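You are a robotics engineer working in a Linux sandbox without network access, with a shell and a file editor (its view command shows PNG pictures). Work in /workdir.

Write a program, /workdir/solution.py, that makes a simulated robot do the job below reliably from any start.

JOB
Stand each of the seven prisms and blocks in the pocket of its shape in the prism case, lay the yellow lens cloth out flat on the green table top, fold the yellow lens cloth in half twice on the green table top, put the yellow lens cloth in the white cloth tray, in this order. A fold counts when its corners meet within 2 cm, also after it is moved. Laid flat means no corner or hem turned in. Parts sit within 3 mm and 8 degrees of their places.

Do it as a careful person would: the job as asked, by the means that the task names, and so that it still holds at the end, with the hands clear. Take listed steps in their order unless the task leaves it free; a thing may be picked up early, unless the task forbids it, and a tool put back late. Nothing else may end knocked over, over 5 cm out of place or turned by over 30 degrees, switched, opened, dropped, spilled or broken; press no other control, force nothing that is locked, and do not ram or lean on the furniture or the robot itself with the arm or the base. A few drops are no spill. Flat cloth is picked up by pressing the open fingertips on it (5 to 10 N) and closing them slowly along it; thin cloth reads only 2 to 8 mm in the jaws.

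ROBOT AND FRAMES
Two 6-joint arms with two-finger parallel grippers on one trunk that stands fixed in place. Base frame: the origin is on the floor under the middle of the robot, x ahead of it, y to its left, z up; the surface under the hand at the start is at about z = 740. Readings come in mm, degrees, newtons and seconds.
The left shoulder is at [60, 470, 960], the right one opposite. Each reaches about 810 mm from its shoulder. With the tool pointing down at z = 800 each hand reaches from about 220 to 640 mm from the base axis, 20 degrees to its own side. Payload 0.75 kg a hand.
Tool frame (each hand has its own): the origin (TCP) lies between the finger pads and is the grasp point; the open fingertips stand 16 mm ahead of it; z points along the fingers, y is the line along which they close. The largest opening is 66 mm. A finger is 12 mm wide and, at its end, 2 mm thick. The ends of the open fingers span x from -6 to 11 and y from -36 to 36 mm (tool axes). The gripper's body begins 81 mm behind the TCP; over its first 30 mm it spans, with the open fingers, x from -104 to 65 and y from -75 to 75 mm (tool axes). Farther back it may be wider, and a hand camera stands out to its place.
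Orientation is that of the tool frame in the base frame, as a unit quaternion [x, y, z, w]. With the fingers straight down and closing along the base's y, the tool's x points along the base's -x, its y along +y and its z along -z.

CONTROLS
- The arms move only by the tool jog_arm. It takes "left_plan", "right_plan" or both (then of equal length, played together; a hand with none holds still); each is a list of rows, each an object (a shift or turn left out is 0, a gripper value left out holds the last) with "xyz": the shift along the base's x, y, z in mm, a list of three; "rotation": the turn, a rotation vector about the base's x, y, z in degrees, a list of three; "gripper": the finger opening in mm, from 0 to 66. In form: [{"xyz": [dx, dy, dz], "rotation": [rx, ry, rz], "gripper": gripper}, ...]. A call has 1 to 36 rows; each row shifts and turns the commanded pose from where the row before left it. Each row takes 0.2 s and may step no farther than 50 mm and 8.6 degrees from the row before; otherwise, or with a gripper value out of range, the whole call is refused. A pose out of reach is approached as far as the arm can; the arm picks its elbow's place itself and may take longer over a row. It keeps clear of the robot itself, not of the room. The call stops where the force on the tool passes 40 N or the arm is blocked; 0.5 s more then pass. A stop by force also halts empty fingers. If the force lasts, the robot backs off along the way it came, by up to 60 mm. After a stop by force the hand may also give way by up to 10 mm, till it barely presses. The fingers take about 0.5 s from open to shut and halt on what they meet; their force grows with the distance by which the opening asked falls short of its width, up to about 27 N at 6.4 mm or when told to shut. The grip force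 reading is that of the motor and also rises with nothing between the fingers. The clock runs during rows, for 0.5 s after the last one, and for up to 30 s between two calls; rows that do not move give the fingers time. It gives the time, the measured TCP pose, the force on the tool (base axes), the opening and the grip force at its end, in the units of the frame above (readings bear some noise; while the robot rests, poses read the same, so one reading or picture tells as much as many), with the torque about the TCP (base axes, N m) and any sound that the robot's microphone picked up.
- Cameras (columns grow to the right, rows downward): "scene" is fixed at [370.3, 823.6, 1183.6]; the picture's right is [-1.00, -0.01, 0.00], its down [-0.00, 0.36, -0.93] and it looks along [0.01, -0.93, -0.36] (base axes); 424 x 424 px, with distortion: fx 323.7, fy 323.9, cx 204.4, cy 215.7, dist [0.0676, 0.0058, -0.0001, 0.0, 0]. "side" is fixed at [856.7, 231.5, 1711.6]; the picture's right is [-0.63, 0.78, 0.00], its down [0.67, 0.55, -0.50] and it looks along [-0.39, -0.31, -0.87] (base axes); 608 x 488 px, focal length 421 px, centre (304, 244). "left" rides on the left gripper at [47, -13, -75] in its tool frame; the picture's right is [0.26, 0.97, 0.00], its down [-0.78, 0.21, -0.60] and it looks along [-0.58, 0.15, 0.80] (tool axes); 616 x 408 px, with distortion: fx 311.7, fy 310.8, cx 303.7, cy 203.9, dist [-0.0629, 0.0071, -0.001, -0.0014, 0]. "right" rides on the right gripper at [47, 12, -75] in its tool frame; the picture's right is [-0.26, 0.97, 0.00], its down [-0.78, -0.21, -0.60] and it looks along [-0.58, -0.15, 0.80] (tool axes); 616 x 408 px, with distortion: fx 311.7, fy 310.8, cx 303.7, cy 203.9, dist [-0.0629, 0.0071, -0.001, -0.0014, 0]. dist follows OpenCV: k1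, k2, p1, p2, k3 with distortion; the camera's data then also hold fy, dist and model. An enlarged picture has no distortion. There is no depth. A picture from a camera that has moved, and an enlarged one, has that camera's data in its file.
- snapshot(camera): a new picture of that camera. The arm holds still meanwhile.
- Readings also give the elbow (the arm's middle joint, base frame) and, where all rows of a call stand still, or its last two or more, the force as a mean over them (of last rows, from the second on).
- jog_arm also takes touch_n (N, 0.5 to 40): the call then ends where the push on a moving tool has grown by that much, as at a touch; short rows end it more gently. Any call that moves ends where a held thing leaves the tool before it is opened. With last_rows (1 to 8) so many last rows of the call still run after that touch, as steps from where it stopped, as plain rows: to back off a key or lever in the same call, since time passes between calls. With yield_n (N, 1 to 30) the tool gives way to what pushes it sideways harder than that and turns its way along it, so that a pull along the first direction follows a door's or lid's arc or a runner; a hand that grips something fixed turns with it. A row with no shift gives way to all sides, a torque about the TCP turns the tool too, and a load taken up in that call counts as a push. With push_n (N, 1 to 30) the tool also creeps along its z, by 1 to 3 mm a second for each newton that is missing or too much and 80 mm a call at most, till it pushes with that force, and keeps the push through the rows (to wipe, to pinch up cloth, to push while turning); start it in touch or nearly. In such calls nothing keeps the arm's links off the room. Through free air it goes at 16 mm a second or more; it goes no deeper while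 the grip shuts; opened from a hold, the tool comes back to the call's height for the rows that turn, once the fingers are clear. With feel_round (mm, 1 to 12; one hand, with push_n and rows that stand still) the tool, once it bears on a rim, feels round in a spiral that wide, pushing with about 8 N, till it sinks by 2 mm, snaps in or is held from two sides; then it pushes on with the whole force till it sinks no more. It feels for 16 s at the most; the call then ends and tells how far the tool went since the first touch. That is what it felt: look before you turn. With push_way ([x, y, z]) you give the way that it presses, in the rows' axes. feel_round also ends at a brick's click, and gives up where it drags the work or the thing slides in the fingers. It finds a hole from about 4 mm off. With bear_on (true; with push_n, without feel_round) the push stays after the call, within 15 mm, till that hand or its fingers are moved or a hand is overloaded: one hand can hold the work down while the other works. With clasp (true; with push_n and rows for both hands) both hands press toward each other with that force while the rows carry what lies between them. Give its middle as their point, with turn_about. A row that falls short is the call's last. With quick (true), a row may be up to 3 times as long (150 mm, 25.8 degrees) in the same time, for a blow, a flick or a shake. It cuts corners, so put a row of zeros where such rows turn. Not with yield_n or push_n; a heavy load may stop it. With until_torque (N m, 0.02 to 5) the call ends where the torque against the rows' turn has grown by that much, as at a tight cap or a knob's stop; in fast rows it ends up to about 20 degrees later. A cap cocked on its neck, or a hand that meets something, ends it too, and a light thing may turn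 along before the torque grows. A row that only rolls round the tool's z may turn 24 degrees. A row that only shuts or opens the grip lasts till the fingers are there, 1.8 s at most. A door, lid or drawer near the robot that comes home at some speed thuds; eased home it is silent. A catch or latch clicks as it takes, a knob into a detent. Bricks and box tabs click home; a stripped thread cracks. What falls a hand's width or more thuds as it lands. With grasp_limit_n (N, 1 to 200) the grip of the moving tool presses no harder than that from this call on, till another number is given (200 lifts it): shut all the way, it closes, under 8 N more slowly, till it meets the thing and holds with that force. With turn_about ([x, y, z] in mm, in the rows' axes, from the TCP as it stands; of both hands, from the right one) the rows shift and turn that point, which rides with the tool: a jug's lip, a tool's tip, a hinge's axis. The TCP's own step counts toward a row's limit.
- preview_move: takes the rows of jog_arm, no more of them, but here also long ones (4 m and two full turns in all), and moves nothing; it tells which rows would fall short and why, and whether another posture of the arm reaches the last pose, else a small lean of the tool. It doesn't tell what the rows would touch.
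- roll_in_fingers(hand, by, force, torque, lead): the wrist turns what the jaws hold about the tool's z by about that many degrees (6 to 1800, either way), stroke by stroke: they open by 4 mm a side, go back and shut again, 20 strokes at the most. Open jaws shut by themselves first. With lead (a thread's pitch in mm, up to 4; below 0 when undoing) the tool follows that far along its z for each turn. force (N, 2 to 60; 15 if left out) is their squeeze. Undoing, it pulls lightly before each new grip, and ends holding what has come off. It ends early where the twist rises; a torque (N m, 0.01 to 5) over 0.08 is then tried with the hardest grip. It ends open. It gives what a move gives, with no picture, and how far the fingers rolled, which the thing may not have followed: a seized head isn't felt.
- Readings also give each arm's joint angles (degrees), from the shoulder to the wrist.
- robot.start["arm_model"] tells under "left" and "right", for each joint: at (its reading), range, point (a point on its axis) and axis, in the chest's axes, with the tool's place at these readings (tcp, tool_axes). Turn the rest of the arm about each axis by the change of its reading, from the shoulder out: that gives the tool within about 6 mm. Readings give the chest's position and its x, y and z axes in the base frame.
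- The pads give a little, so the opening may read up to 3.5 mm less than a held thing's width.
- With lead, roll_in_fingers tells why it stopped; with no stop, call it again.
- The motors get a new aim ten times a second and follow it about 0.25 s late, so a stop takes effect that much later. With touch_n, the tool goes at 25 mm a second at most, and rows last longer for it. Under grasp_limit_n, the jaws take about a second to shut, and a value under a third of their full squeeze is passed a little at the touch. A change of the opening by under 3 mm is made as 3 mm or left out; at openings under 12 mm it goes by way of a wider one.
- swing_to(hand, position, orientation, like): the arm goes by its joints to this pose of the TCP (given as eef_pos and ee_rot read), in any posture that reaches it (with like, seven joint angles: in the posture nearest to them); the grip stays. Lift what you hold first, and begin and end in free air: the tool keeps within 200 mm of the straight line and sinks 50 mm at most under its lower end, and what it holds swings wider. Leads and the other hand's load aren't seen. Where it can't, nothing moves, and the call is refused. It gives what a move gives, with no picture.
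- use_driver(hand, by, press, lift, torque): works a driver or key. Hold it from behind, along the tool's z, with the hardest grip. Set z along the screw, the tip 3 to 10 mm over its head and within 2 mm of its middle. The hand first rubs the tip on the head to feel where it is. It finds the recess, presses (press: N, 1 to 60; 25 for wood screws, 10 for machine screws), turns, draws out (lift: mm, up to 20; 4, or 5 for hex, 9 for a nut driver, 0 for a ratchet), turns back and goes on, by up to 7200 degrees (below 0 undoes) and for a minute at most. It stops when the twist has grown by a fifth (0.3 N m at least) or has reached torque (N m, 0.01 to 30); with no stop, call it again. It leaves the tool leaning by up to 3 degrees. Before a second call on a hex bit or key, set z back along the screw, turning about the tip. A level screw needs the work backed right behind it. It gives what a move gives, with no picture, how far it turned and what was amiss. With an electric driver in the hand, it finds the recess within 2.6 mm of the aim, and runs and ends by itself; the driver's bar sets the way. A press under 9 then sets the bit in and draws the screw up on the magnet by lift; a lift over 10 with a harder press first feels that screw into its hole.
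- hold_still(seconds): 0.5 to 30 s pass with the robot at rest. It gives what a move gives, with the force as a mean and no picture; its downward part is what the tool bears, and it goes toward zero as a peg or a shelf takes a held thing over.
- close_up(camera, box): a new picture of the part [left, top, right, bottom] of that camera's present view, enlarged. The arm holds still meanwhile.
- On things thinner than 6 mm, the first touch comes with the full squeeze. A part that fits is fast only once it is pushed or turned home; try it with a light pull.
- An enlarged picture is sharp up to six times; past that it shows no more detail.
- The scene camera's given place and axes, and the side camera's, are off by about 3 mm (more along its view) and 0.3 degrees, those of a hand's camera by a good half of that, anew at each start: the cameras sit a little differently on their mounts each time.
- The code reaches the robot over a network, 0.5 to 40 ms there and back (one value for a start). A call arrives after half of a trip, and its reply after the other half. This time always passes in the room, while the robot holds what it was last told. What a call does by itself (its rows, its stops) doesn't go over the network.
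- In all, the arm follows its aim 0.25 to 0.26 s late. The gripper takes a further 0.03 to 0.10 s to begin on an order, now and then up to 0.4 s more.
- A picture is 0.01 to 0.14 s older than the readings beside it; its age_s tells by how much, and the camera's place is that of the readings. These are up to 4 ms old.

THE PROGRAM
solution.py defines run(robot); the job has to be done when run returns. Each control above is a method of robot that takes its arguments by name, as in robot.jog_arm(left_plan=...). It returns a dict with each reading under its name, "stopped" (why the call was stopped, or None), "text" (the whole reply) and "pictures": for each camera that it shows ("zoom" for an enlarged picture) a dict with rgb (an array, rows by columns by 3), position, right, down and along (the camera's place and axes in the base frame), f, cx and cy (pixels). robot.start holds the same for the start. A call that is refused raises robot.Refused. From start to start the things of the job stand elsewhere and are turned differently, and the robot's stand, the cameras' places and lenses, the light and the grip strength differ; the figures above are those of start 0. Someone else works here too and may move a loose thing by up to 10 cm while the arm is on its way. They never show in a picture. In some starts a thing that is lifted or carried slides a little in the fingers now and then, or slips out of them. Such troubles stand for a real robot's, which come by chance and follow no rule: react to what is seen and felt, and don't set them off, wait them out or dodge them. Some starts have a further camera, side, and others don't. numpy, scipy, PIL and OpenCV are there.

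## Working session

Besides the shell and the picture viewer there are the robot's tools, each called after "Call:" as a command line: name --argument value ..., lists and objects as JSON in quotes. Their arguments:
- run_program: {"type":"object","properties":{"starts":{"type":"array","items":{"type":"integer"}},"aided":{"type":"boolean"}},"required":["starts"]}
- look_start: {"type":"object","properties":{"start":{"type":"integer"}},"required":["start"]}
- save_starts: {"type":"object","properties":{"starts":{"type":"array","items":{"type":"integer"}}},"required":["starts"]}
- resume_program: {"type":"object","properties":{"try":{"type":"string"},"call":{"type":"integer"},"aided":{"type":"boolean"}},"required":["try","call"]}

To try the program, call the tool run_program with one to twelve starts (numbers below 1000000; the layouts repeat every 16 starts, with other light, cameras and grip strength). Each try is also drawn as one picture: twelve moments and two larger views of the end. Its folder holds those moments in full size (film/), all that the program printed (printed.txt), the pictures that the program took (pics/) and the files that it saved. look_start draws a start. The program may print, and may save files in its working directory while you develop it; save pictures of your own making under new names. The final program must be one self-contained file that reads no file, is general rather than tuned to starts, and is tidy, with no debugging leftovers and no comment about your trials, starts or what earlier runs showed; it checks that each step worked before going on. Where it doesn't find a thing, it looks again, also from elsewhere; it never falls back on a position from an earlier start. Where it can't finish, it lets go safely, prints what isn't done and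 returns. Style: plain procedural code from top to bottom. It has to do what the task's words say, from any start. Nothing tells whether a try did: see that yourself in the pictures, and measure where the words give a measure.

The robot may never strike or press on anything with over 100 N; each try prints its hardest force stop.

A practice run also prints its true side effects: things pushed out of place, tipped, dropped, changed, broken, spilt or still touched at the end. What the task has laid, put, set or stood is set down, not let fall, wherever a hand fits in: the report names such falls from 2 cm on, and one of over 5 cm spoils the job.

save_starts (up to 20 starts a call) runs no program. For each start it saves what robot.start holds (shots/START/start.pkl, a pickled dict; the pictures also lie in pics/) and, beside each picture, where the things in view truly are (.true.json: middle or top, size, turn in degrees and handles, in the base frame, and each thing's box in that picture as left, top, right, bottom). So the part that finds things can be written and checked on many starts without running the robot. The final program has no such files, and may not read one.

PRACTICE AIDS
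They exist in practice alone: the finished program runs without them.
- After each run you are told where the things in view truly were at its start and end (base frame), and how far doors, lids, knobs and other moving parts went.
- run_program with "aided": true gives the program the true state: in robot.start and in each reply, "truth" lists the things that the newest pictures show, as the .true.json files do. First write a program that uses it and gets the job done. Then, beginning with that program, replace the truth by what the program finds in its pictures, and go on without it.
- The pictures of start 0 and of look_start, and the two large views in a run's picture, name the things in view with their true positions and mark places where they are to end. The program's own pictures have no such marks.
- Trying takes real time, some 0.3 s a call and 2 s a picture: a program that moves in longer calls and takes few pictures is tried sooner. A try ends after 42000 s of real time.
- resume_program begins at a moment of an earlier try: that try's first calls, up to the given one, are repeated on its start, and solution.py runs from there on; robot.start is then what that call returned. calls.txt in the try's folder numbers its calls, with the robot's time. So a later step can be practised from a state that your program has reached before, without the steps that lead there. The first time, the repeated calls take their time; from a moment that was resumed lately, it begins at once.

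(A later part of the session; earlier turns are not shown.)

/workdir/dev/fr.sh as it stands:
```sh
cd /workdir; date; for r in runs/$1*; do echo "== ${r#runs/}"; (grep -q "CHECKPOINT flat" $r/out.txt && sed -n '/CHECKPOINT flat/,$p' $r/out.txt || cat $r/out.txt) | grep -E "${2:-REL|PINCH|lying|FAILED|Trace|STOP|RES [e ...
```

Call:
run_program --starts '[32,33,34,35,36,37,38,39,40,41,46,47]' --aided true

```text
start 32: the program ran to its end; ended at 394 s after 254 calls; force stops 0; side effects: optics tray was pushed out of place; picture: runs/107_start32/film.png
truly, at the start (base frame, mm): prism case middle [592.0, 110.0, 749.0], turned -123.0 degrees; triangular prism middle [319.0, 67.0, 759.0], turned 80.0 degrees; half round block middle [307.0, 275.0, 761.0], turned -98.0 degrees; right angle prism middle [370.0, 285.0, 761.0], turned -80.0 degrees; oblong block middle [303.0, 195.0, 761.0], turned -10.0 degrees; round rod lens middle [398.0, 50.0, 753.0], turned 7.0 degrees; splitter cube middle [365.0, 228.0, 761.0], turned -70.0 degrees; trapezoid prism middle [421.0, 179.0, 755.0], turned -93.0 degrees; yellow lens cloth middle [595.0, -417.0, 765.0], its own corners [[605.0, -320.0, 741.0], [604.0, -425.0, 740.0], [601.0, -554.0, 741.0], [546.0, -415.0, 761.0]], 20% lying open; green table top top [635.0, 150.0, 740.0], turned -90.0 degrees; white cloth tray inside top [376.0, -453.0, 743.0], turned -86.0 degrees; black pad middle [335.0, 200.0, 743.0], turned -90.0 degrees; white cloth tray middle [376.0, -453.0, 752.0], turned -86.0 degrees
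truly, at the end (base frame, mm): prism case middle [592.0, 110.0, 749.0], turned -123.0 degrees; triangular prism middle [319.0, 67.0, 759.0], turned 80.0 degrees; half round block middle [307.0, 275.0, 761.0], turned -98.0 degrees; right angle prism middle [370.0, 285.0, 761.0], turned -80.0 degrees; oblong block middle [303.0, 195.0, 761.0], turned -10.0 degrees; round rod lens middle [398.0, 50.0, 753.0], turned 7.0 degrees; splitter cube middle [365.0, 228.0, 761.0], turned -70.0 degrees; trapezoid prism middle [421.0, 179.0, 755.0], turned -93.0 degrees; yellow lens cloth middle [509.0, -243.0, 742.0], its own corners [[528.0, -89.0, 748.0], [603.0, -348.0, 758.0], [617.0, -362.0, 743.0], [534.0, -90.0, 743.0]], 51% lying open; green table top top [635.0, 150.0, 740.0], turned -90.0 degrees; white cloth tray inside top [384.0, -607.0, 743.0], turned -85.0 degrees; black pad middle [335.0, 200.0, 743.0], turned -90.0 degrees; blue t-shirt middle [587.0, 722.0, 784.0], its own corners (two of the hem, then the upper outer ends) [[493.0, 714.0, 743.0], [598.0, 741.0, 742.0], [507.0, 593.0, 752.0], [518.0, 782.0, 741.0]], the middle of its top edge [698.0, 690.0, 745.0], 12% lying open
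the second fold

start 33: the program ran to its end; ended at 521 s after 335 calls; force stops 0; side effects: none; picture: runs/107_start33/film.png
truly, at the start (base frame, mm): prism case middle [589.0, 359.0, 749.0], turned -54.0 degrees; triangular prism middle [312.0, 317.0, 761.0], turned -65.0 degrees; half round block middle [307.0, 475.0, 761.0], turned -98.0 degrees; right angle prism middle [387.0, 527.0, 761.0], turned 12.0 degrees; oblong block middle [303.0, 395.0, 761.0], turned -10.0 degrees; round rod lens middle [398.0, 250.0, 755.0], turned 97.0 degrees; splitter cube middle [365.0, 428.0, 761.0], turned -70.0 degrees; trapezoid prism middle [383.0, 337.0, 761.0], turned 130.0 degrees; yellow lens cloth middle [562.0, -253.0, 755.0], its own corners [[566.0, -176.0, 741.0], [595.0, -231.0, 742.0], [619.0, -382.0, 741.0], [512.0, -257.0, 745.0]], 23% lying open; green table top top [635.0, 350.0, 740.0], turned -90.0 degrees; white cloth tray inside top [383.0, -244.0, 743.0], turned -106.0 degrees; white cloth tray middle [383.0, -244.0, 752.0], turned -106.0 degrees; black pad middle [335.0, 400.0, 743.0], turned -90.0 degrees
truly, at the end (base frame, mm): prism case middle [589.0, 359.0, 749.0], turned -54.0 degrees; triangular prism middle [312.0, 317.0, 761.0], turned -65.0 degrees; half round block middle [307.0, 475.0, 761.0], turned -98.0 degrees; right angle prism middle [387.0, 527.0, 761.0], turned 12.0 degrees; oblong block middle [303.0, 395.0, 761.0], turned -10.0 degrees; round rod lens middle [398.0, 250.0, 755.0], turned 97.0 degrees; splitter cube middle [365.0, 428.0, 761.0], turned -70.0 degrees; trapezoid prism middle [383.0, 337.0, 761.0], turned 130.0 degrees; yellow lens cloth middle [421.0, -248.0, 748.0],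 its own corners [[400.0, -151.0, 747.0], [401.0, -144.0, 745.0], [400.0, -163.0, 750.0], [391.0, -164.0, 747.0]], 26% lying open; green table top top [635.0, 350.0, 740.0], turned -90.0 degrees; white cloth tray inside top [399.0, -243.0, 743.0], turned -109.0 degrees; black pad middle [335.0, 400.0, 743.0], turned -90.0 degrees; white cloth tray middle [399.0, -243.0, 752.0], turned -109.0 degrees
None

start 34: the program ran to its end; ended at 531 s after 316 calls; force stops 0; side effects: optics tray was pushed out of place; picture: runs/107_start34/film.png
truly, at the start (base frame, mm): prism case middle [595.0, 148.0, 749.0], turned 59.0 degrees; triangular prism middle [310.0, 96.0, 761.0], turned 166.0 degrees; half round block middle [312.0, 303.0, 761.0], turned 87.0 degrees; right angle prism middle [392.0, 304.0, 761.0], turned 145.0 degrees; oblong block middle [308.0, 196.0, 761.0], turned -10.0 degrees; round rod lens middle [400.0, 104.0, 761.0], turned -106.0 degrees; splitter cube middle [359.0, 234.0, 761.0], turned 96.0 degrees; trapezoid prism middle [388.0, 161.0, 761.0], turned 113.0 degrees; yellow lens cloth middle [555.0, -416.0, 763.0], its own corners [[520.0, -325.0, 741.0], [560.0, -422.0, 740.0], [642.0, -512.0, 741.0], [488.0, -449.0, 762.0]], 21% lying open; green table top top [635.0, 150.0, 740.0], turned -90.0 degrees; white cloth tray inside top [369.0, -392.0, 743.0], turned -79.0 degrees; white cloth tray middle [369.0, -392.0, 752.0], turned -79.0 degrees; black pad middle [340.0, 201.0, 743.0], turned -90.0 degrees
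truly, at the end (base frame, mm): prism case middle [600.0, 152.0, 749.0], turned 60.0 degrees; triangular prism middle [310.0, 96.0, 761.0], turned 166.0 degrees; half round block middle [312.0, 303.0, 761.0], turned 87.0 degrees; right angle prism middle [392.0, 304.0, 761.0], turned 145.0 degrees; oblong block middle [308.0, 196.0, 761.0], turned -10.0 degrees; round rod lens middle [400.0, 104.0, 761.0], turned -106.0 degrees; splitter cube middle [359.0, 234.0, 761.0], turned 96.0 degrees; trapezoid prism middle [388.0, 161.0, 761.0], turned 113.0 degrees; yellow lens cloth middle [366.0, -94.0, 744.0], its own corners [[479.0, 16.0, 743.0], [488.0, 9.0, 741.0], [367.0, -258.0, 743.0], [391.0, -215.0, 742.0]], 49% lying open; green table top top [635.0, 150.0, 740.0], turned -90.0 degrees; white cloth tray inside top [384.0, -575.0, 743.0], turned -79.0 degrees; white cloth tray middle [384.0, -575.0, 752.0], turned -79.0 degrees; black pad middle [340.0, 201.0, 743.0], turned -90.0 degrees
the second fold

start 35: the program ran to its end; ended at 575 s after 374 calls; force stops 0; side effects: none; picture: runs/107_start35/film.png
truly, at the start (base frame, mm): prism case middle [593.0, 361.0, 749.0], turned 171.0 degrees; triangular prism middle [308.0, 332.0, 761.0], turned -164.0 degrees; half round block middle [307.0, 475.0, 761.0], turned -98.0 degrees; right angle prism middle [384.0, 513.0, 761.0], turned -52.0 degrees; oblong block middle [303.0, 395.0, 761.0], turned -10.0 degrees; round rod lens middle [385.0, 339.0, 761.0], turned 2.0 degrees; splitter cube middle [365.0, 428.0, 761.0], turned -70.0 degrees; trapezoid prism middle [410.0, 398.0, 757.0], turned -96.0 degrees; yellow lens cloth middle [576.0, -271.0, 758.0], its own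 corners [[520.0, -188.0, 741.0], [578.0, -225.0, 741.0], [642.0, -384.0, 741.0], [526.0, -318.0, 741.0]], 24% lying open; green table top top [635.0, 350.0, 740.0], turned -90.0 degrees; white cloth tray inside top [384.0, -163.0, 743.0], turned -104.0 degrees; white cloth tray middle [384.0, -163.0, 752.0], turned -104.0 degrees; black pad middle [335.0, 400.0, 743.0], turned -90.0 degrees
truly, at the end (base frame, mm): prism case middle [593.0, 361.0, 749.0], turned 171.0 degrees; triangular prism middle [308.0, 332.0, 761.0], turned -164.0 degrees; half round block middle [307.0, 475.0, 761.0], turned -98.0 degrees; right angle prism middle [384.0, 513.0, 761.0], turned -52.0 degrees; oblong block middle [303.0, 395.0, 761.0], turned -10.0 degrees; round rod lens middle [385.0, 339.0, 761.0], turned 2.0 degrees; splitter cube middle [365.0, 428.0, 761.0], turned -70.0 degrees; trapezoid prism middle [410.0, 398.0, 757.0], turned -96.0 degrees; yellow lens cloth middle [407.0, -160.0, 748.0], its own corners [[361.0, -70.0, 745.0], [365.0, -80.0, 760.0], [363.0, -87.0, 761.0], [388.0, -114.0, 758.0]], 25% lying open; green table top top [635.0, 350.0, 740.0], turned -90.0 degrees; white cloth tray inside top [407.0, -160.0, 743.0], turned -105.0 degrees; white cloth tray middle [407.0, -160.0, 752.0], turned -105.0 degrees
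None

start 36: the program ran to its end; ended at 555 s after 328 calls; force stops 1, the hardest at 64 N; side effects: optics tray was pushed out of place; picture: runs/107_start36/film.png
truly, at the start (base frame, mm): prism case middle [584.0, 200.0, 749.0], turned -50.0 degrees; triangular prism middle [313.0, 132.0, 761.0], turned -165.0 degrees; half round block middle [294.0, 276.0, 761.0], turned -88.0 degrees; right angle prism middle [357.0, 328.0, 761.0], turned -38.0 degrees; oblong block middle [303.0, 211.0, 761.0], turned -8.0 degrees; round rod lens middle [381.0, 122.0, 761.0], turned -80.0 degrees; splitter cube middle [359.0, 240.0, 761.0], turned -60.0 degrees; trapezoid prism middle [370.0, 178.0, 761.0], turned -92.0 degrees; yellow lens cloth middle [596.0, -466.0, 757.0], its own corners [[605.0, -364.0, 743.0], [602.0, -464.0, 741.0], [629.0, -601.0, 741.0], [539.0, -517.0, 753.0]], 22% lying open; green table top top [635.0, 150.0, 740.0], turned -90.0 degrees; white cloth tray inside top [385.0, -420.0, 743.0], turned -83.0 degrees; black pad middle [334.0, 207.0, 743.0], turned -80.0 degrees; white cloth tray middle [385.0, -420.0, 752.0], turned -83.0 degrees
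truly, at the end (base frame, mm): prism case middle [584.0, 200.0, 749.0], turned -50.0 degrees; triangular prism middle [313.0, 132.0, 761.0], turned -165.0 degrees; half round block middle [294.0, 276.0, 761.0], turned -88.0 degrees; right angle prism middle [357.0, 328.0, 761.0], turned -38.0 degrees; oblong block middle [303.0, 211.0, 761.0], turned -8.0 degrees; round rod lens middle [381.0, 122.0, 761.0], turned -80.0 degrees; splitter cube middle [359.0, 240.0, 761.0], turned -60.0 degrees; trapezoid prism middle [370.0, 178.0, 761.0], turned -92.0 degrees; yellow lens cloth middle [370.0, -53.0, 749.0], its own corners [[425.0, 21.0, 743.0], [442.0, 51.0, 743.0], [405.0, -146.0, 745.0], [393.0, -134.0, 751.0]], 29% lying open; green table top top [635.0, 150.0, 740.0], turned -90.0 degrees; white cloth tray inside top [392.0, -535.0, 743.0], turned -83.0 degrees; white cloth tray middle [392.0, -535.0, 752.0], turned -83.0 degrees; black pad middle [334.0, 207.0, 743.0], turned -80.0 degrees
the second fold

start 37: the program ran to its end; ended at 682 s after 338 calls; force stops 0; side effects: optics tray was pushed out of place; picture: runs/107_start37/film.png
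truly, at the start (base frame, mm): prism case middle [575.0, 342.0, 749.0], turned 96.0 degrees; triangular prism middle [302.0, 299.0, 761.0], turned -60.0 degrees; half round block middle [307.0, 475.0, 761.0], turned -98.0 degrees; right angle prism middle [348.0, 543.0, 758.0], turned 105.0 degrees; oblong block middle [300.0, 366.0, 761.0], turned -161.0 degrees; round rod lens middle [375.0, 251.0, 753.0], turned -180.0 degrees; splitter cube middle [413.0, 430.0, 758.0], turned -81.0 degrees; trapezoid prism middle [366.0, 344.0, 761.0], turned -5.0 degrees; yellow lens cloth middle [595.0, -212.0, 760.0], its own corners [[570.0, -127.0, 741.0], [598.0, -208.0, 740.0], [661.0, -331.0, 741.0], [571.0, -242.0, 765.0]], 19% lying open; green table top top [635.0, 350.0, 740.0], turned -90.0 degrees; white cloth tray inside top [394.0, -195.0, 743.0], turned -98.0 degrees; black pad middle [335.0, 400.0, 743.0], turned -90.0 degrees; white cloth tray middle [394.0, -195.0, 752.0], turned -98.0 degrees
truly, at the end (base frame, mm): prism case middle [575.0, 342.0, 749.0], turned 96.0 degrees; triangular prism middle [302.0, 299.0, 761.0], turned -60.0 degrees; half round block middle [307.0, 475.0, 761.0], turned -98.0 degrees; right angle prism middle [348.0, 543.0, 758.0], turned 105.0 degrees; oblong block middle [300.0, 366.0, 761.0], turned -161.0 degrees; round rod lens middle [375.0, 251.0, 753.0], turned -180.0 degrees; splitter cube middle [413.0, 430.0, 758.0], turned -81.0 degrees; trapezoid prism middle [366.0, 344.0, 761.0], turned -5.0 degrees; yellow lens cloth middle [434.0, -31.0, 741.0], its own corners [[281.0, 111.0, 745.0], [306.0, -172.0, 748.0], [582.0, -169.0, 752.0], [568.0, 117.0, 751.0]], 99% lying open; green table top top [635.0,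 350.0, 740.0], turned -90.0 degrees; white cloth tray inside top [380.0, -435.0, 743.0], turned -99.0 degrees; white cloth tray middle [380.0, -435.0, 752.0], turned -99.0 degrees; black pad middle [335.0, 400.0, 743.0], turned -90.0 degrees
EXC in see_cloth
    if 'flat' not in CKPT and _Rob.n>330: raise RuntimeError('slow spreading')
                                          ^^^^^^^^^^^^^^^^^^^^^^^^^^^^^^^^^^^^
RuntimeError: slow spreading

start 38: the program ran to its end; ended at 677 s after 335 calls; force stops 1, the hardest at 40 N; side effects: optics tray was pushed out of place; picture: runs/107_start38/film.png
truly, at the start (base frame, mm): prism case middle [563.0, 422.0, 749.0], turned 102.0 degrees; triangular prism middle [301.0, 303.0, 761.0], turned -25.0 degrees; half round block middle [306.0, 475.0, 761.0], turned -98.0 degrees; right angle prism middle [384.0, 506.0, 761.0], turned -7.0 degrees; oblong block middle [303.0, 395.0, 761.0], turned -10.0 degrees; round rod lens middle [394.0, 251.0, 755.0], turned 120.0 degrees; splitter cube middle [365.0, 428.0, 761.0], turned -70.0 degrees; trapezoid prism middle [387.0, 361.0, 761.0], turned -44.0 degrees; yellow lens cloth middle [612.0, -292.0, 757.0], its own corners [[560.0, -193.0, 741.0], [637.0, -259.0, 741.0], [694.0, -429.0, 741.0], [574.0, -267.0, 763.0]], 22% lying open; green table top top [635.0, 350.0, 740.0], turned -90.0 degrees; white cloth tray inside top [380.0, -208.0, 743.0], turned -76.0 degrees; white cloth tray middle [380.0, -208.0, 752.0], turned -76.0 degrees; black pad middle [335.0, 400.0, 743.0], turned -90.0 degrees
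truly, at the end (base frame, mm): prism case middle [563.0, 422.0, 749.0], turned 102.0 degrees; triangular prism middle [301.0, 303.0, 761.0], turned -25.0 degrees; half round block middle [306.0, 475.0, 761.0], turned -98.0 degrees; right angle prism middle [384.0, 506.0, 761.0], turned -7.0 degrees; oblong block middle [303.0, 395.0, 761.0], turned -10.0 degrees; round rod lens middle [394.0, 251.0, 755.0], turned 120.0 degrees; splitter cube middle [365.0, 428.0, 761.0], turned -70.0 degrees; trapezoid prism middle [387.0, 361.0, 761.0], turned -44.0 degrees; yellow lens cloth middle [415.0, 34.0, 741.0], its own corners [[280.0, -125.0, 741.0], [317.0, 130.0, 741.0], [546.0, 186.0, 751.0], [571.0, -96.0, 743.0]], 96% lying open; green table top top [635.0, 350.0, 740.0], turned -90.0 degrees; white cloth tray inside top [408.0, -425.0, 743.0], turned -74.0 degrees; black pad middle [335.0, 400.0, 743.0], turned -90.0 degrees; white cloth tray middle [408.0, -425.0, 752.0], turned -74.0 degrees
EXC in see_cloth
    if 'flat' not in CKPT and _Rob.n>330: raise RuntimeError('slow spreading')
                                          ^^^^^^^^^^^^^^^^^^^^^^^^^^^^^^^^^^^^
RuntimeError: slow spreading

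start 39: the program ran to its end; ended at 593 s after 364 calls; force stops 0; side effects: none; picture: runs/107_start39/film.png
truly, at the start (base frame, mm): prism case middle [563.0, 272.0, 749.0], turned 98.0 degrees; triangular prism middle [318.0, 314.0, 761.0], turned -59.0 degrees; half round block middle [296.0, 469.0, 761.0], turned -92.0 degrees; right angle prism middle [358.0, 486.0, 761.0], turned -74.0 degrees; oblong block middle [300.0, 374.0, 761.0], turned -44.0 degrees; round rod lens middle [384.0, 281.0, 761.0], turned 101.0 degrees; splitter cube middle [359.0, 429.0, 761.0], turned -64.0 degrees; trapezoid prism middle [365.0, 367.0, 761.0], turned -96.0 degrees; yellow lens cloth middle [584.0, -218.0, 763.0], its own corners [[542.0, -127.0, 741.0], [592.0, -215.0, 740.0], [653.0, -335.0, 741.0], [535.0, -246.0, 741.0]], 20% lying open; green table top top [635.0, 350.0, 740.0], turned -90.0 degrees; white cloth tray inside top [376.0, -202.0, 743.0], turned -100.0 degrees; black pad middle [332.0, 398.0, 743.0], turned -84.0 degrees; white cloth tray middle [376.0, -202.0, 752.0], turned -100.0 degrees
truly, at the end (base frame, mm): prism case middle [563.0, 272.0, 749.0], turned 98.0 degrees; triangular prism middle [318.0, 314.0, 761.0], turned -59.0 degrees; half round block middle [296.0, 469.0, 761.0], turned -92.0 degrees; right angle prism middle [358.0, 486.0, 761.0], turned -74.0 degrees; oblong block middle [300.0, 374.0, 761.0], turned -44.0 degrees; round rod lens middle [384.0, 281.0, 761.0], turned 101.0 degrees; splitter cube middle [359.0, 429.0, 761.0], turned -64.0 degrees; trapezoid prism middle [365.0, 367.0, 761.0], turned -96.0 degrees; yellow lens cloth middle [417.0, -190.0, 748.0], its own corners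 [[392.0, -107.0, 760.0], [381.0, -96.0, 745.0], [382.0, -100.0, 746.0], [383.0, -120.0, 756.0]], 25% lying open; green table top top [635.0, 350.0, 740.0], turned -90.0 degrees; white cloth tray inside top [394.0, -199.0, 743.0], turned -100.0 degrees; white cloth tray middle [394.0, -199.0, 752.0], turned -100.0 degrees
None

start 40: the program ran to its end; ended at 837 s after 483 calls; force stops 0; side effects: none; picture: runs/107_start40/film.png
truly, at the start (base frame, mm): prism case middle [551.0, 357.0, 749.0], turned 96.0 degrees; triangular prism middle [317.0, 320.0, 761.0], turned -65.0 degrees; half round block middle [310.0, 477.0, 761.0], turned -98.0 degrees; right angle prism middle [403.0, 532.0, 760.0], turned 130.0 degrees; oblong block middle [307.0, 398.0, 761.0], turned -10.0 degrees; round rod lens middle [372.0, 311.0, 761.0], turned -90.0 degrees; splitter cube middle [373.0, 450.0, 761.0], turned 51.0 degrees; trapezoid prism middle [385.0, 394.0, 761.0], turned -141.0 degrees; yellow lens cloth middle [597.0, -279.0, 757.0], its own corners [[603.0, -200.0, 741.0], [621.0, -272.0, 741.0], [589.0, -413.0, 742.0], [564.0, -297.0, 766.0]], 19% lying open; green table top top [635.0, 350.0, 740.0], turned -90.0 degrees; white cloth tray inside top [393.0, -221.0, 743.0], turned -102.0 degrees; black pad middle [339.0, 403.0, 743.0], turned -90.0 degrees; white cloth tray middle [393.0, -221.0, 752.0], turned -102.0 degrees
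truly, at the end (base frame, mm): prism case middle [551.0, 357.0, 749.0], turned 96.0 degrees; triangular prism middle [317.0, 320.0, 761.0], turned -65.0 degrees; half round block middle [310.0, 477.0, 761.0], turned -98.0 degrees; right angle prism middle [403.0, 532.0, 760.0], turned 130.0 degrees; oblong block middle [307.0, 398.0, 761.0], turned -10.0 degrees; round rod lens middle [372.0, 311.0, 761.0], turned -90.0 degrees; splitter cube middle [373.0, 450.0, 761.0], turned 51.0 degrees; trapezoid prism middle [385.0, 394.0, 761.0], turned -141.0 degrees; yellow lens cloth middle [431.0, -211.0, 747.0], its own corners [[392.0, -128.0, 761.0], [402.0, -119.0, 745.0], [397.0, -117.0, 748.0], [384.0, -132.0, 752.0]], 26% lying open; green table top top [635.0, 350.0, 740.0], turned -90.0 degrees; white cloth tray inside top [407.0, -219.0, 743.0], turned -104.0 degrees; white cloth tray middle [407.0, -219.0, 752.0], turned -104.0 degrees
None

start 41: the program ran to its end; ended at 636 s after 331 calls; force stops 0; side effects: optics tray was pushed out of place; picture: runs/107_start41/film.png
truly, at the start (base frame, mm): prism case middle [569.0, 392.0, 749.0], turned -59.0 degrees; triangular prism middle [315.0, 281.0, 761.0], turned 114.0 degrees; half round block middle [309.0, 476.0, 761.0], turned -99.0 degrees; right angle prism middle [373.0, 485.0, 761.0], turned -81.0 degrees; oblong block middle [304.0, 396.0, 761.0], turned -11.0 degrees; round rod lens middle [386.0, 278.0, 761.0], turned 14.0 degrees; splitter cube middle [367.0, 428.0, 761.0], turned -71.0 degrees; trapezoid prism middle [366.0, 366.0, 761.0], turned -103.0 degrees; yellow lens cloth middle [656.0, -263.0, 757.0], its own corners [[602.0, -205.0, 741.0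], [672.0, -231.0, 741.0], [726.0, -388.0, 741.0], [670.0, -214.0, 746.0]], 20% lying open; green table top top [635.0, 350.0, 740.0], turned -90.0 degrees; white cloth tray inside top [387.0, -147.0, 743.0], turned -72.0 degrees; white cloth tray middle [387.0, -147.0, 752.0], turned -72.0 degrees; black pad middle [337.0, 400.0, 743.0], turned -91.0 degrees
truly, at the end (base frame, mm): prism case middle [569.0, 392.0, 749.0], turned -59.0 degrees; triangular prism middle [315.0, 281.0, 761.0], turned 114.0 degrees; half round block middle [309.0, 476.0, 761.0], turned -99.0 degrees; right angle prism middle [373.0, 485.0, 761.0], turned -81.0 degrees; oblong block middle [304.0, 396.0, 761.0], turned -11.0 degrees; round rod lens middle [386.0, 278.0, 761.0], turned 14.0 degrees; splitter cube middle [367.0, 428.0, 761.0], turned -71.0 degrees; trapezoid prism middle [366.0, 366.0, 761.0], turned -103.0 degrees; yellow lens cloth middle [433.0, -5.0, 742.0], its own corners [[576.0, 142.0, 752.0], [522.0, -110.0, 741.0], [299.0, -150.0, 745.0], [294.0, 127.0, 741.0]], 96% lying open; green table top top [635.0, 350.0, 740.0], turned -90.0 degrees; white cloth tray inside top [434.0, -437.0, 743.0], turned -65.0 degrees; black pad middle [337.0, 400.0, 743.0], turned -91.0 degrees; white cloth tray middle [434.0, -437.0, 752.0], turned -65.0 degrees
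EXC in see_cloth
    if 'flat' not in CKPT and _Rob.n>330: raise RuntimeError('slow spreading')
                                          ^^^^^^^^^^^^^^^^^^^^^^^^^^^^^^^^^^^^
RuntimeError: slow spreading

start 46: the program ran to its end; ended at 851 s after 494 calls; force stops 0; side effects: none; picture: runs/107_start46/film.png
truly, at the start (base frame, mm): prism case middle [533.0, 256.0, 749.0], turned -65.0 degrees; triangular prism middle [250.0, 103.0, 749.0], turned 161.0 degrees; half round block middle [281.0, 357.0, 761.0], turned -74.0 degrees; right angle prism middle [346.0, 351.0, 761.0], turned -27.0 degrees; oblong block middle [253.0, 245.0, 761.0], turned -10.0 degrees; round rod lens middle [319.0, 104.0, 755.0], turned -153.0 degrees; splitter cube middle [361.0, 260.0, 758.0], turned -177.0 degrees; trapezoid prism middle [332.0, 203.0, 761.0], turned 172.0 degrees; yellow lens cloth middle [538.0, -396.0, 760.0], its own corners [[531.0, -311.0, 741.0], [566.0, -400.0, 744.0], [564.0, -526.0, 741.0], [509.0, -399.0, 760.0]], 19% lying open; green table top top [585.0, 200.0, 740.0], turned -90.0 degrees; white cloth tray inside top [339.0, -387.0, 743.0], turned -101.0 degrees; black pad middle [285.0, 250.0, 743.0], turned -90.0 degrees; white cloth tray middle [339.0, -387.0, 752.0], turned -101.0 degrees
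truly, at the end (base frame, mm): prism case middle [533.0, 256.0, 749.0], turned -65.0 degrees; triangular prism middle [250.0, 103.0, 749.0], turned 161.0 degrees; half round block middle [281.0, 357.0, 761.0], turned -74.0 degrees; right angle prism middle [346.0, 351.0, 761.0], turned -27.0 degrees; oblong block middle [253.0, 245.0, 761.0], turned -10.0 degrees; round rod lens middle [319.0, 104.0, 755.0], turned -153.0 degrees; splitter cube middle [361.0, 260.0, 758.0], turned -177.0 degrees; trapezoid prism middle [332.0, 203.0, 761.0], turned 172.0 degrees; yellow lens cloth middle [395.0, -381.0, 750.0], its own corners [[354.0, -288.0, 758.0], [376.0, -289.0, 755.0], [380.0, -286.0, 757.0], [376.0, -304.0, 752.0]], 25% lying open; green table top top [585.0, 200.0, 740.0], turned -90.0 degrees; white cloth tray inside top [362.0, -386.0, 743.0], turned -103.0 degrees; black pad middle [285.0, 250.0, 743.0], turned -90.0 degrees; white cloth tray middle [362.0, -386.0, 752.0], turned -103.0 degrees; blue t-shirt middle [537.0, 772.0, 784.0], its own corners (two of the hem, then the upper outer ends) [[443.0, 764.0, 743.0], [548.0, 791.0, 742.0], [457.0, 643.0, 752.0], [468.0, 832.0, 741.0]], the middle of its top edge [648.0, 740.0, 745.0], 12% lying open
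None

start 47: the program ran to its end; ended at 614 s after 390 calls; force stops 1, the hardest at 57 N; side effects: none; picture: runs/107_start47/film.png
truly, at the start (base frame, mm): prism case middle [567.0, 135.0, 749.0], turned 54.0 degrees; triangular prism middle [310.0, 92.0, 761.0], turned -5.0 degrees; half round block middle [298.0, 269.0, 761.0], turned -97.0 degrees; right angle prism middle [362.0, 280.0, 761.0], turned -79.0 degrees; oblong block middle [292.0, 347.0, 751.0], turned -97.0 degrees; round rod lens middle [388.0, 43.0, 753.0], turned 1.0 degrees; splitter cube middle [412.0, 233.0, 752.0], turned 103.0 degrees; trapezoid prism middle [358.0, 161.0, 761.0], turned -101.0 degrees; yellow lens cloth middle [588.0, -404.0, 755.0], its own corners [[531.0, -339.0, 741.0], [600.0, -397.0, 741.0], [668.0, -513.0, 741.0], [558.0, -409.0, 772.0]], 20% lying open; green table top top [635.0, 150.0, 740.0], turned -90.0 degrees; white cloth tray inside top [393.0, -432.0, 743.0], turned -97.0 degrees; black pad middle [328.0, 195.0, 743.0], turned -89.0 degrees; white cloth tray middle [393.0, -432.0, 752.0], turned -97.0 degrees
truly, at the end (base frame, mm): prism case middle [567.0, 135.0, 749.0], turned 54.0 degrees; triangular prism middle [310.0, 92.0, 761.0], turned -5.0 degrees; half round block middle [298.0, 269.0, 761.0], turned -97.0 degrees; right angle prism middle [362.0, 280.0, 761.0], turned -79.0 degrees; oblong block middle [292.0, 347.0, 751.0], turned -97.0 degrees; round rod lens middle [388.0, 43.0, 753.0], turned 1.0 degrees; splitter cube middle [412.0, 233.0, 752.0], turned 103.0 degrees; trapezoid prism middle [358.0, 161.0, 761.0], turned -101.0 degrees; yellow lens cloth middle [424.0, -419.0, 748.0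], its own corners [[383.0, -332.0, 745.0], [379.0, -335.0, 749.0], [373.0, -337.0, 747.0], [381.0, -332.0, 749.0]], 25% lying open; green table top top [635.0, 150.0, 740.0], turned -90.0 degrees; white cloth tray inside top [401.0, -425.0, 743.0], turned -96.0 degrees; black pad middle [328.0, 195.0, 743.0], turned -89.0 degrees; white cloth tray middle [401.0, -425.0, 752.0], turned -96.0 degrees; blue t-shirt middle [587.0, 722.0, 784.0], its own corners (two of the hem, then the upper outer ends) [[493.0, 714.0, 743.0], [598.0, 741.0, 742.0], [507.0, 593.0, 752.0], [518.0, 782.0, 741.0]], the middle of its top edge [698.0, 690.0, 745.0], 12% lying open
None
```

```bash
cd /workdir; python3 dev/lay.py 107; dev/fr.sh 107 "REL (seen|landed|let go|wipe|trod)|aim|FAILED|Error|STOP|verdict False" | cut -c1-150 | head -150
```

```text
107_start32 -
107_start33 strip 2: -2 -5  2 3: +0 -9 10 | f 16/16   -2 -4  1   -1-16  1   -2-13  4 | s 21/21   +2 +6  2   +2+21  2   +8+16  5
107_start34 -
107_start35 strip 2:-11 -9 17 3: +3 -3  0 | f 52/50   -7 -7 15   -9-14 17  -38-34 12 | s 53/52   +8 +8 15   +8+15 16  +40+33 13
107_start36 -
107_start37 -
107_start38 -
107_start39 strip 2: -9 +1  0 3: +0 -7 11 | f 25/23   -4 -1  1  -13-19 10  -15-10 13 | s 21/21   +2 +3 -1  +11+18  3  +13 +3  8
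107_start40 strip 2: +6 +2  6 3: -5 -7  8 | f 20/18   +5 +0  3  +10-16  8   +1 -7 18 | s 23/22   -6 +1  3  -12+19  7   -7+12 16
107_start41 -
107_start46 strip 2:-10-13  0 3: +7 +5  4 | f 19/19   +0 -9  1  +18 -9  1   +2-15  7 | s 27/27   -4 +4 -3  -24+12  0   +2+17 -6
107_start47 strip 2:-19-16 16 3: +2 -9  6 | f 11/11   +2 -5  4   +8 -8  3   -1 -5  5 | s 11/11   -2 +4  3   -8 +8  2   -2 +1  4
fold2 mean [[0.0, -4.0, 2.0], [4.0, -14.0, 5.0], [-3.0, -10.0, 9.0]] sd [[3.0, 3.0, 1.0], [10.0, 4.0, 4.0], [6.0, 4.0, 5.0]]
stowed mean [[-2.0, 3.0, 1.0], [-6.0, 16.0, 3.0], [3.0, 10.0, 5.0]] sd [[3.0, 2.0, 2.0], [12.0, 5.0, 2.0], [7.0, 7.0, 7.0]]
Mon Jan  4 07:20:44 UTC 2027
== 107_start32
169 aim left [-2 5 0] 0.5 True (30,30)
170 aim right [0 -3 0] 0.5 True (30,30)
170 seen |l 3:+5 +5 z2 |r 2:-2 +3 z1
173 aim left [2 -6 0] 0.5 True (30,30)
174 aim right [10 -6 0] 0.5 True (30,30)
174 seen |l 3:+5 +3 z2 |r 2:-2 +2 z1
176 aim left [0 -0 0] 0.5 True (30,30)
177 aim right [1 -1 0] 0.9 True (30,30)
177 seen |l 3:+5 +3 z2 |r 2:-2 +2 z1
180 aim left [-0 -9 0] 0.5 True (15,40)
181 aim right [11 -6 0] 0.9 True (30,30)
181 seen |l 3:+6 +1 z2 |r 2:-2 +1 z1
183 aim left [-1 0 0] 0.5 True (15,40)
184 aim right [2 -2 0] 1.3 True (30,30)
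184 seen |l 3:+5 +2 z2 |r 2:-1 +1 z1
187 aim left [1 -10 0] 0.5 True (15,40)
188 aim right [13 -7 0] 1.3 True (30,30)
188 seen |l 3:+5 +1 z2 |r 2:-1 -1 z1
190 aim left [0 -2 0] 0.6 True (15,40)
191 aim right [7 -1 0] 1.8 True (30,30)
191 seen |l 3:+5 +0 z2 |r 2:-1 -1 z1
194 aim left [4 -12 0] 0.6 False (15,40)
195 aim right [18 -6 0] 1.8 True (30,30)
195 seen |l 3:+11 +9 z2 |r 2:-2 -1 z1
201 landed |l 0:+34 +10 z9 3:+12 +18 z2 |r 1:+24 -1 z5 2:-16 -5 z1
207 let go |l 0:+17 +10 z7 3:+13 +15 z2 |r 1:+20 -5 z13 2:-15 -6 z1
210 wipe |l 0:+17 +10 z7 3:+13 +15 z2 |r 1:+37 -5 z13 2:+1 -6 z1
216 wiped |l 0:+17 +10 z7 3:+13 +15 z2 |r 1:+28 -10 z16 2:+5 -11 z2
220 wipe |l 0:+17 +10 z7 3:+13 +15 z2 |r 1:+25 -6 z16 2:+2 -7 z2
226 wiped |l 0:+17 +10 z7 3:+13 +15 z2 |r 1:+24 -9 z17 2:+3 -9 z2
228 trod |l 0:+17 +10 z7 3:+13 +15 z2 |r 1:+7 -9 z17 2:-12 -9 z2
254 verdict False true 287
254 FAILED the second fold
== 107_start33
149 aim left [3 2 0] 0.5 True (30,15)
150 aim right [1 1 0] 0.5 True (30,30)
150 seen |l 1:-1 -10 z0 |r 2:+6 -2 z5
153 aim left [5 4 0] 0.5 True (30,15)
154 aim right [8 -3 0] 0.5 True (30,30)
154 seen |l 1:-1 -10 z0 |r 2:+5 -4 z1
156 aim left [1 0 0] 0.6 True (30,15)
157 aim right [1 -0 0] 0.8 True (30,30)
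157 seen |l 1:-1 -10 z0 |r 2:+6 -4 z1
160 aim left [3 -1 0] 0.6 True (30,15)
161 aim right [9 -1 0] 0.8 True (30,30)
161 seen |l 1:-1 -10 z0 |r 2:+6 -4 z1
163 aim left [0 -0 0] 0.8 True (30,15)
164 aim right [1 -0 0] 1.1 True (30,30)
164 seen |l 1:+0 -10 z0 |r 2:+6 -4 z1
167 aim left [2 -2 0] 0.8 True (30,15)
168 aim right [9 -2 0] 1.1 True (30,30)
168 seen |l 1:-1 -12 z0 |r 2:+6 -5 z2
170 aim left [1 0 0] 0.8 True (30,15)
171 aim right [0 -0 0] 1.5 True (30,30)
171 seen |l 1:+0 -11 z0 |r 2:+7 -5 z2
174 aim left [2 -4 0] 0.8 True (30,15)
175 aim right [9 -2 0] 1.5 True (30,40)
175 seen |l 1:-1 -12 z0 |r 2:+7 -6 z2
179 landed |l 0:+21 -16 z15 1:+3 -10 z0 |r 2:-2 -15 z7 3:+33 -11 z9
185 let go |l 0:+8 -11 z4 1:+2 -9 z0 |r 2:-3 -15 z3 3:+23 -7 z17
188 wipe |l 0:+7 -16 z4 1:+1 -13 z0 |r 2:+7 -7 z3 3:+33 +0 z17
195 wiped |l 0:+11 -15 z5 1:+4 -14 z0 |r 2:+8 -17 z0 3:+18 -8 z16
200 wipe |l 0:+7 -14 z3 1:+1 -14 z0 |r 2:+7 -10 z0 3:+15 -2 z12
207 wiped |l 0:+13 -15 z5 1:+6 -13 z0 |r 2:+15 -16 z0 3:+21 -9 z13
209 trod |l 0:+14 -12 z3 1:+8 -11 z0 |r 2:+0 -20 z0 3:+5 -12 z12
250 aim left [-0 -4 0] 0.2 True (30,40)
251 aim right [-7 -6 0] 0.2 True (30,15)
251 seen |l |r 0:+9 -7 z2 1:+5 -4 z0
254 aim left [4 -0 0] 0.2 True (30,40)
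255 aim right [3 -0 0] 0.2 True (30,15)
255 seen |l |r 0:+10 -6 z2 1:+5 -4 z0
261 landed |l |r 0:+0 +2 z4 1:-3 +4 z0 2:+30 -5 z25 3:+25 -6 z28
267 let go |l |r 0:+2 -14 z1 1:-2 -12 z0 2:+10 -22 z5 3:+9 -27 z2
270 wipe |r 0:+10 -1 z1 1:+6 +1 z0 2:+18 -9 z5 3:+18 -14 z2
277 wiped |r 0:+13 +0 z1 1:+9 +2 z0 2:+21 -7 z5 3:+20 -12 z2
281 wipe |r 0:+11 -1 z1 1:+7 +1 z0 2:+17 -8 z4 3:+17 -13 z2
287 wiped |r 0:+17 +0 z1 1:+13 +2 z0 2:+21 -8 z4 3:+23 -12 z2
289 trod |l |r 0:+9 -12 z1 1:+6 -10 z0 2:+14 -20 z4 3:+15 -23 z1
326 FAILED None
== 107_start34
181 aim left [-2 -3 0] 0.5 True (30,30)
182 aim right [5 -7 0] 0.5 True (30,15)
182 seen |l 1:+4 +0 z0 |r 2:+0 +1 z0
185 aim left [6 -4 0] 0.5 True (30,30)
186 aim right [11 -3 0] 0.5 True (30,15)
186 seen |l 1:+3 -1 z0 |r 2:+1 +1 z0
188 aim left [-0 -1 0] 0.7 True (30,30)
189 aim right [1 -1 0] 0.9 True (30,15)
189 seen |l 1:+4 -1 z0 |r 2:+0 +1 z0
192 aim left [0 -2 0] 0.7 True (30,30)
193 aim right [8 -2 0] 0.9 True (30,15)
193 seen |l 1:+4 -2 z0 |r 2:+0 -1 z0
195 aim left [-1 -2 0] 0.7 True (30,30)
196 aim right [2 -1 0] 1.2 True (30,15)
196 seen |l 1:+4 -2 z0 |r 2:+0 +0 z0
199 aim left [0 -2 0] 0.7 True (30,30)
200 aim right [7 -2 0] 1.2 True (30,15)
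200 seen |l 1:+4 -2 z0 |r 2:+1 -2 z0
202 aim left [-1 -2 0] 0.7 True (30,30)
203 aim right [2 -1 0] 1.5 True (30,15)
203 seen |l 1:+4 -3 z0 |r 2:+1 -2 z0
206 aim left [0 -3 0] 0.7 True (15,30)
207 aim right [7 -2 0] 1.5 True (30,15)
207 seen |l 1:+4 -5 z0 |r 2:+2 -3 z0
213 landed |l 0:+29 -10 z13 1:+8 +2 z0 |r 2:-6 -9 z0 3:+27 +1 z10
219 let go |l 0:+15 -9 z6 1:+6 +0 z0 |r 2:-6 -9 z0 3:+12 +3 z7
222 wipe |l 0:+14 -14 z6 1:+5 -5 z0 |r 2:+3 -4 z0 3:+21 +8 z7
229 wiped |l 0:+15 -4 z2 1:+12 +1 z0 |r 2:+6 -5 z0 3:+19 +5 z3
234 wipe |l 0:+8 -11 z0 1:+5 -5 z0 |r 2:+3 -5 z0 3:+16 +5 z2
241 wiped |l 0:+13 -8 z2 1:+12 -3 z0 |r 2:+8 -7 z2 3:+20 +2 z3
243 trod |l 0:+9 -2 z0 1:+8 +3 z0 |r 2:-4 -2 z0 3:+9 +7 z2
290 aim left [8 0 0] 0.2 True (30,30)
291 aim right [0 -1 0] 0.2 True (30,40)
291 seen |l |r 0:+6 +4 z0 1:+4 +8 z0
294 aim left [11 -5 0] 0.2 True (15,40)
295 seen |l |r 0:+5 +10 z0 1:+3 +15 z0
297 aim left [1 0 0] 0.6 True (15,40)
298 seen |l |r 0:+5 +10 z0 1:+3 +15 z0
301 aim left [9 -5 0] 0.6 True (15,40)
302 seen |l |r 0:+3 +15 z0 1:+2 +19 z0
304 aim left [-2 0 0] 1 True (15,40)
305 seen |l |r 0:+3 +15 z0 1:+2 +19 z0
308 aim left [6 -4 0] 1 True (15,40)
309 seen |l |r 0:+0 +16 z0 1:+0 +21 z0
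309 FAILED the second fold
== 107_start35
165 aim left [8 -3 0] 0.5 True (30,15)
166 aim right [-3 -1 0] 0.5 True (30,15)
166 seen |l 0:+0 -2 z6 |r 3:-3 -5 z0
169 aim left [10 9 0] 0.5 True (30,15)
170 aim right [-1 9 0] 0.5 True (30,15)
170 seen |l 0:+0 +0 z4 |r 3:-3 -4 z0
172 aim left [3 0 0] 0.8 True (30,30)
173 aim right [-0 0 0] 0.5 True (30,15)
173 seen |l 0:+0 +0 z4 |r 3:-4 -4 z0
176 aim left [12 3 0] 0.8 True (30,30)
177 aim right [0 4 0] 0.5 True (30,15)
177 seen |l 0:+0 +2 z3 |r 3:-4 -2 z0
179 aim left [1 0 0] 1.3 True (30,30)
180 aim right [-0 -0 0] 0.5 True (30,15)
180 seen |l 0:+1 +1 z3 |r 3:-4 -2 z0
183 aim left [10 3 0] 1.3 True (30,30)
184 aim right [1 3 0] 0.5 True (30,15)
184 seen |l 0:+1 +3 z3 |r 3:-3 -1 z0
186 aim left [1 -0 0] 1.7 True (30,30)
187 aim right [-0 0 0] 0.5 True (30,15)
187 seen |l 0:+1 +2 z3 |r 3:-3 -1 z0
190 aim left [10 5 0] 1.7 True (30,30)
```

```bash
cd /workdir; grep -l "grasp_limit" dev/e*.py src*/*.py | tr '\n' ' '; ls dev/ | tr '\n' ' '; ls *.md notes* 2>/dev/null; cat dev/fm.py; cat dev/hooks.py | head -70; python3 dev/fm.py 6 270 107_start32:0:240:s:tight 107_start33:0:220:s:tight 107_start35:0:400:s:tight
```

```text
dev/e10.py dev/e67.py _b42.py _b50.py _b57f.py _b57s.py _b58.py _b59.py _b61.py _b64.py _b65.py _b69.py _b73.py _b77.py _blob.py _p.py _t.py blob.py blobs.py cal.pkl casefit.py cc.py cf.py cj.py cl.py climb.py cv.py dry.py dup.sh e1.py e10.py e11.py e12.py e13.py e2.py e20.py e21.py e22.py e23.py e26.py e27.py e28.py e29.py e3.py e30.py e31.py e32.py e33.py e34.py e35.py e4.py e40.py e41.py e42.py e43.py e44.py e45.py e46.py e47.py e48.py e49.py e5.py e50.py e51.py e52.py e53.py e54.py e55.py e56.py e57.py e58.py e59.py e6.py e60.py e61.py e62.py e63.py e64.py e65.py e66.py e67.py e68.py e69.py e7.py e70.py e71.py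 e72.py e73.py e74.py e75.py e76.py e77.py e78.py e8.py e80.py e81.py e9.py ed.py fine.py fine2.py fine3.py fl.py fm.py fr.sh fric.py fric2.py fric3.py fric4.py fs.sh full.py fz.py hooks.py hv.py kin.py l2.sh l3.sh last.py lay.py lg.sh lib0.py lib1.py lr.py map.py mid.py mk.sh n1.py n2.py n3.py off.py ov.py pick.py pin.py pk.py pl.py rect.py rs.sh rv.py sheet.py st.py st.sh sum.sh sv.py t1.py t10.py t11.py t12.py t13.py t14.py t15.py t16.py t2.py t3.py t4.py t5.py t6.py t7.py t8.py t9.py t_a.py t_cor.py t_lay.py t_mouth.py t_open.py t_side.py t_vis.py tips.py top.py top2.py tr_prism.py trace.py zz.py NOTES.md
# fm.py cols width run:from:to[:cam] ... : film frames of several runs
exec(open('/workdir/dev/off.py').read())
import os; os.path.exists("/workdir/v/a.png") and os.remove("/workdir/v/a.png")
ims=[]
for arg in sys.argv[3:]:
    run,a,b,*cam=arg.split(':'); L=load(run)
    if not a.isdigit(): a=L['ckpt'][a][0]
    if not b.isdigit(): b=L['ckpt'][b][0] if b in L['ckpt'] else 9999
    for v in L['views']:
        v['tag']=v['tag'] if str(v['tag']).startswith('film:') or len(cam)<2 else 'film:'+str(v['tag'])
        if str(v['tag']).startswith('film:') and int(a)<=v['n']<=int(b) and (not cam or v['camera'][0] in cam[0]) and (len(cam)<2 or v['tag'][5:] in cam[1].split(',')):
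            d=dec(v); im=d['rgb']; im=np.ascontiguousarray((im*170/np.percentile(im,85)).clip(0,255).astype(np.uint8))
            for k,p in enumerate(v['truth'].get('yellow lens cloth',{}).get('own_corners',[])):
                u=project(d,np.array(p,float))
                if np.abs(u).max()<3000: cv2.circle(im,(int(u[0]),int(u[1])),3,(255,0,0),-1)
            if im.shape[0]==im.shape[1]: h=len(im); im=np.ascontiguousarray(im[int(.15*h):int(.81*h)])
            cv2.putText(im,'%s %d %s'%(run.split('start')[1],v['n'],v['tag'][5:]),(3,24),0,.9,(255,0,255),2); ims.append(im)
show(ims,int(sys.argv[1]),int(sys.argv[2]))


# ================= DEV HOOKS (not in the final program)
import pickle as _pk, time as _tm, traceback as _tb
VERBOSE=False; _out=[]; VIEWS=[]; MOVES=[]; TRUTH={}
def log(*a):
    if not _out: _out.append(open('out.txt','w'))
    np.set_printoptions(precision=2,suppress=True,linewidth=200)
    _out[0].write('[%d %.0fs] '%(_Rob.n,world.get('readings',{}).get('clock',0))+' '.join(('%.2f'%x if isinstance(x,float) else str(x)) for x in a)+'\n'); _out[0].flush()
class _Rob:
    n=0
    def __init__(s,r): s.r=r; s.start=r.start; s.Refused=r.Refused; s.note(r.start)
    def note(s,o):
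        for t in o.get('truth') or []: TRUTH[t['name']]=t
    def __getattr__(s,name):
        def f(**k):
            o=getattr(s.r,name)(**k); _Rob.n+=1; s.note(o)
            if o.get('stopped'): log('STOPPED',name,o['stopped'][:150])
            if k.get('push_n') and VERBOSE: log('TEXT',o['text'][:900].replace('\n',' | '))
            for key in o:
                if 'short' in key: log('SHORT',key,str(o[key])[:150])
            return o
        return f
_look=look
def look(camera,around=None):
    v=_look(camera,around); v['n']=_Rob.n
    VIEWS.append(dict(v,rgb=cv2.imencode('.png',v['rgb'].astype(np.uint8))[1],tag=world.get('tag'),truth=dict(TRUTH)))
    return v
_follow=follow
def follow(paths,grips=None,**o):
    before={h:(world[h]['q'].copy(),world[h]['slack'].copy()) for h in paths}
    r=_follow(paths,grips,**o)
    for h in paths: MOVES.append((h,before[h],np.array(paths[h]),world[h]['q'].copy(),r,o))
    return r
def dump():
    _pk.dump(dict(views=VIEWS,moves=MOVES,world={k:v for k,v in world.items() if k not in('robot','readings')},truth=TRUTH,ckpt=CKPT),open('log.pkl','wb'))
def dev_run(robot,fn):
    try: fn(_Rob(robot))
    except Exception: log(_tb.format_exc()); print("EXC",_tb.format_exc()[-200:])
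    finally: log('cpu',_tm.process_time()); dump()
CKPT={}
def checkpoint(name):
    w={k:v for k,v in world.items() if k not in('robot','surveyed','lenses')}
    w['readings']={k:v for k,v in w['readings'].items() if k not in('pictures','truth')}
    w['lenses']={c:dict(v,rgb=v['rgb'].shape) for c,v in world['lenses'].items()}
    CKPT[name]=(_Rob.n,_pk.dumps(w)); log('CHECKPOINT',name,_Rob.n)
def restore(robot,blob):
    import base64,zlib
    n,b=_pk.loads(zlib.decompress(base64.b64decode(blob))); world.update(_pk.loads(b)); _Rob.n=n; world['robot']=robot
    for v in world['lenses'].values(): v['rgb']=np.zeros(v['rgb'],np.float32)
```

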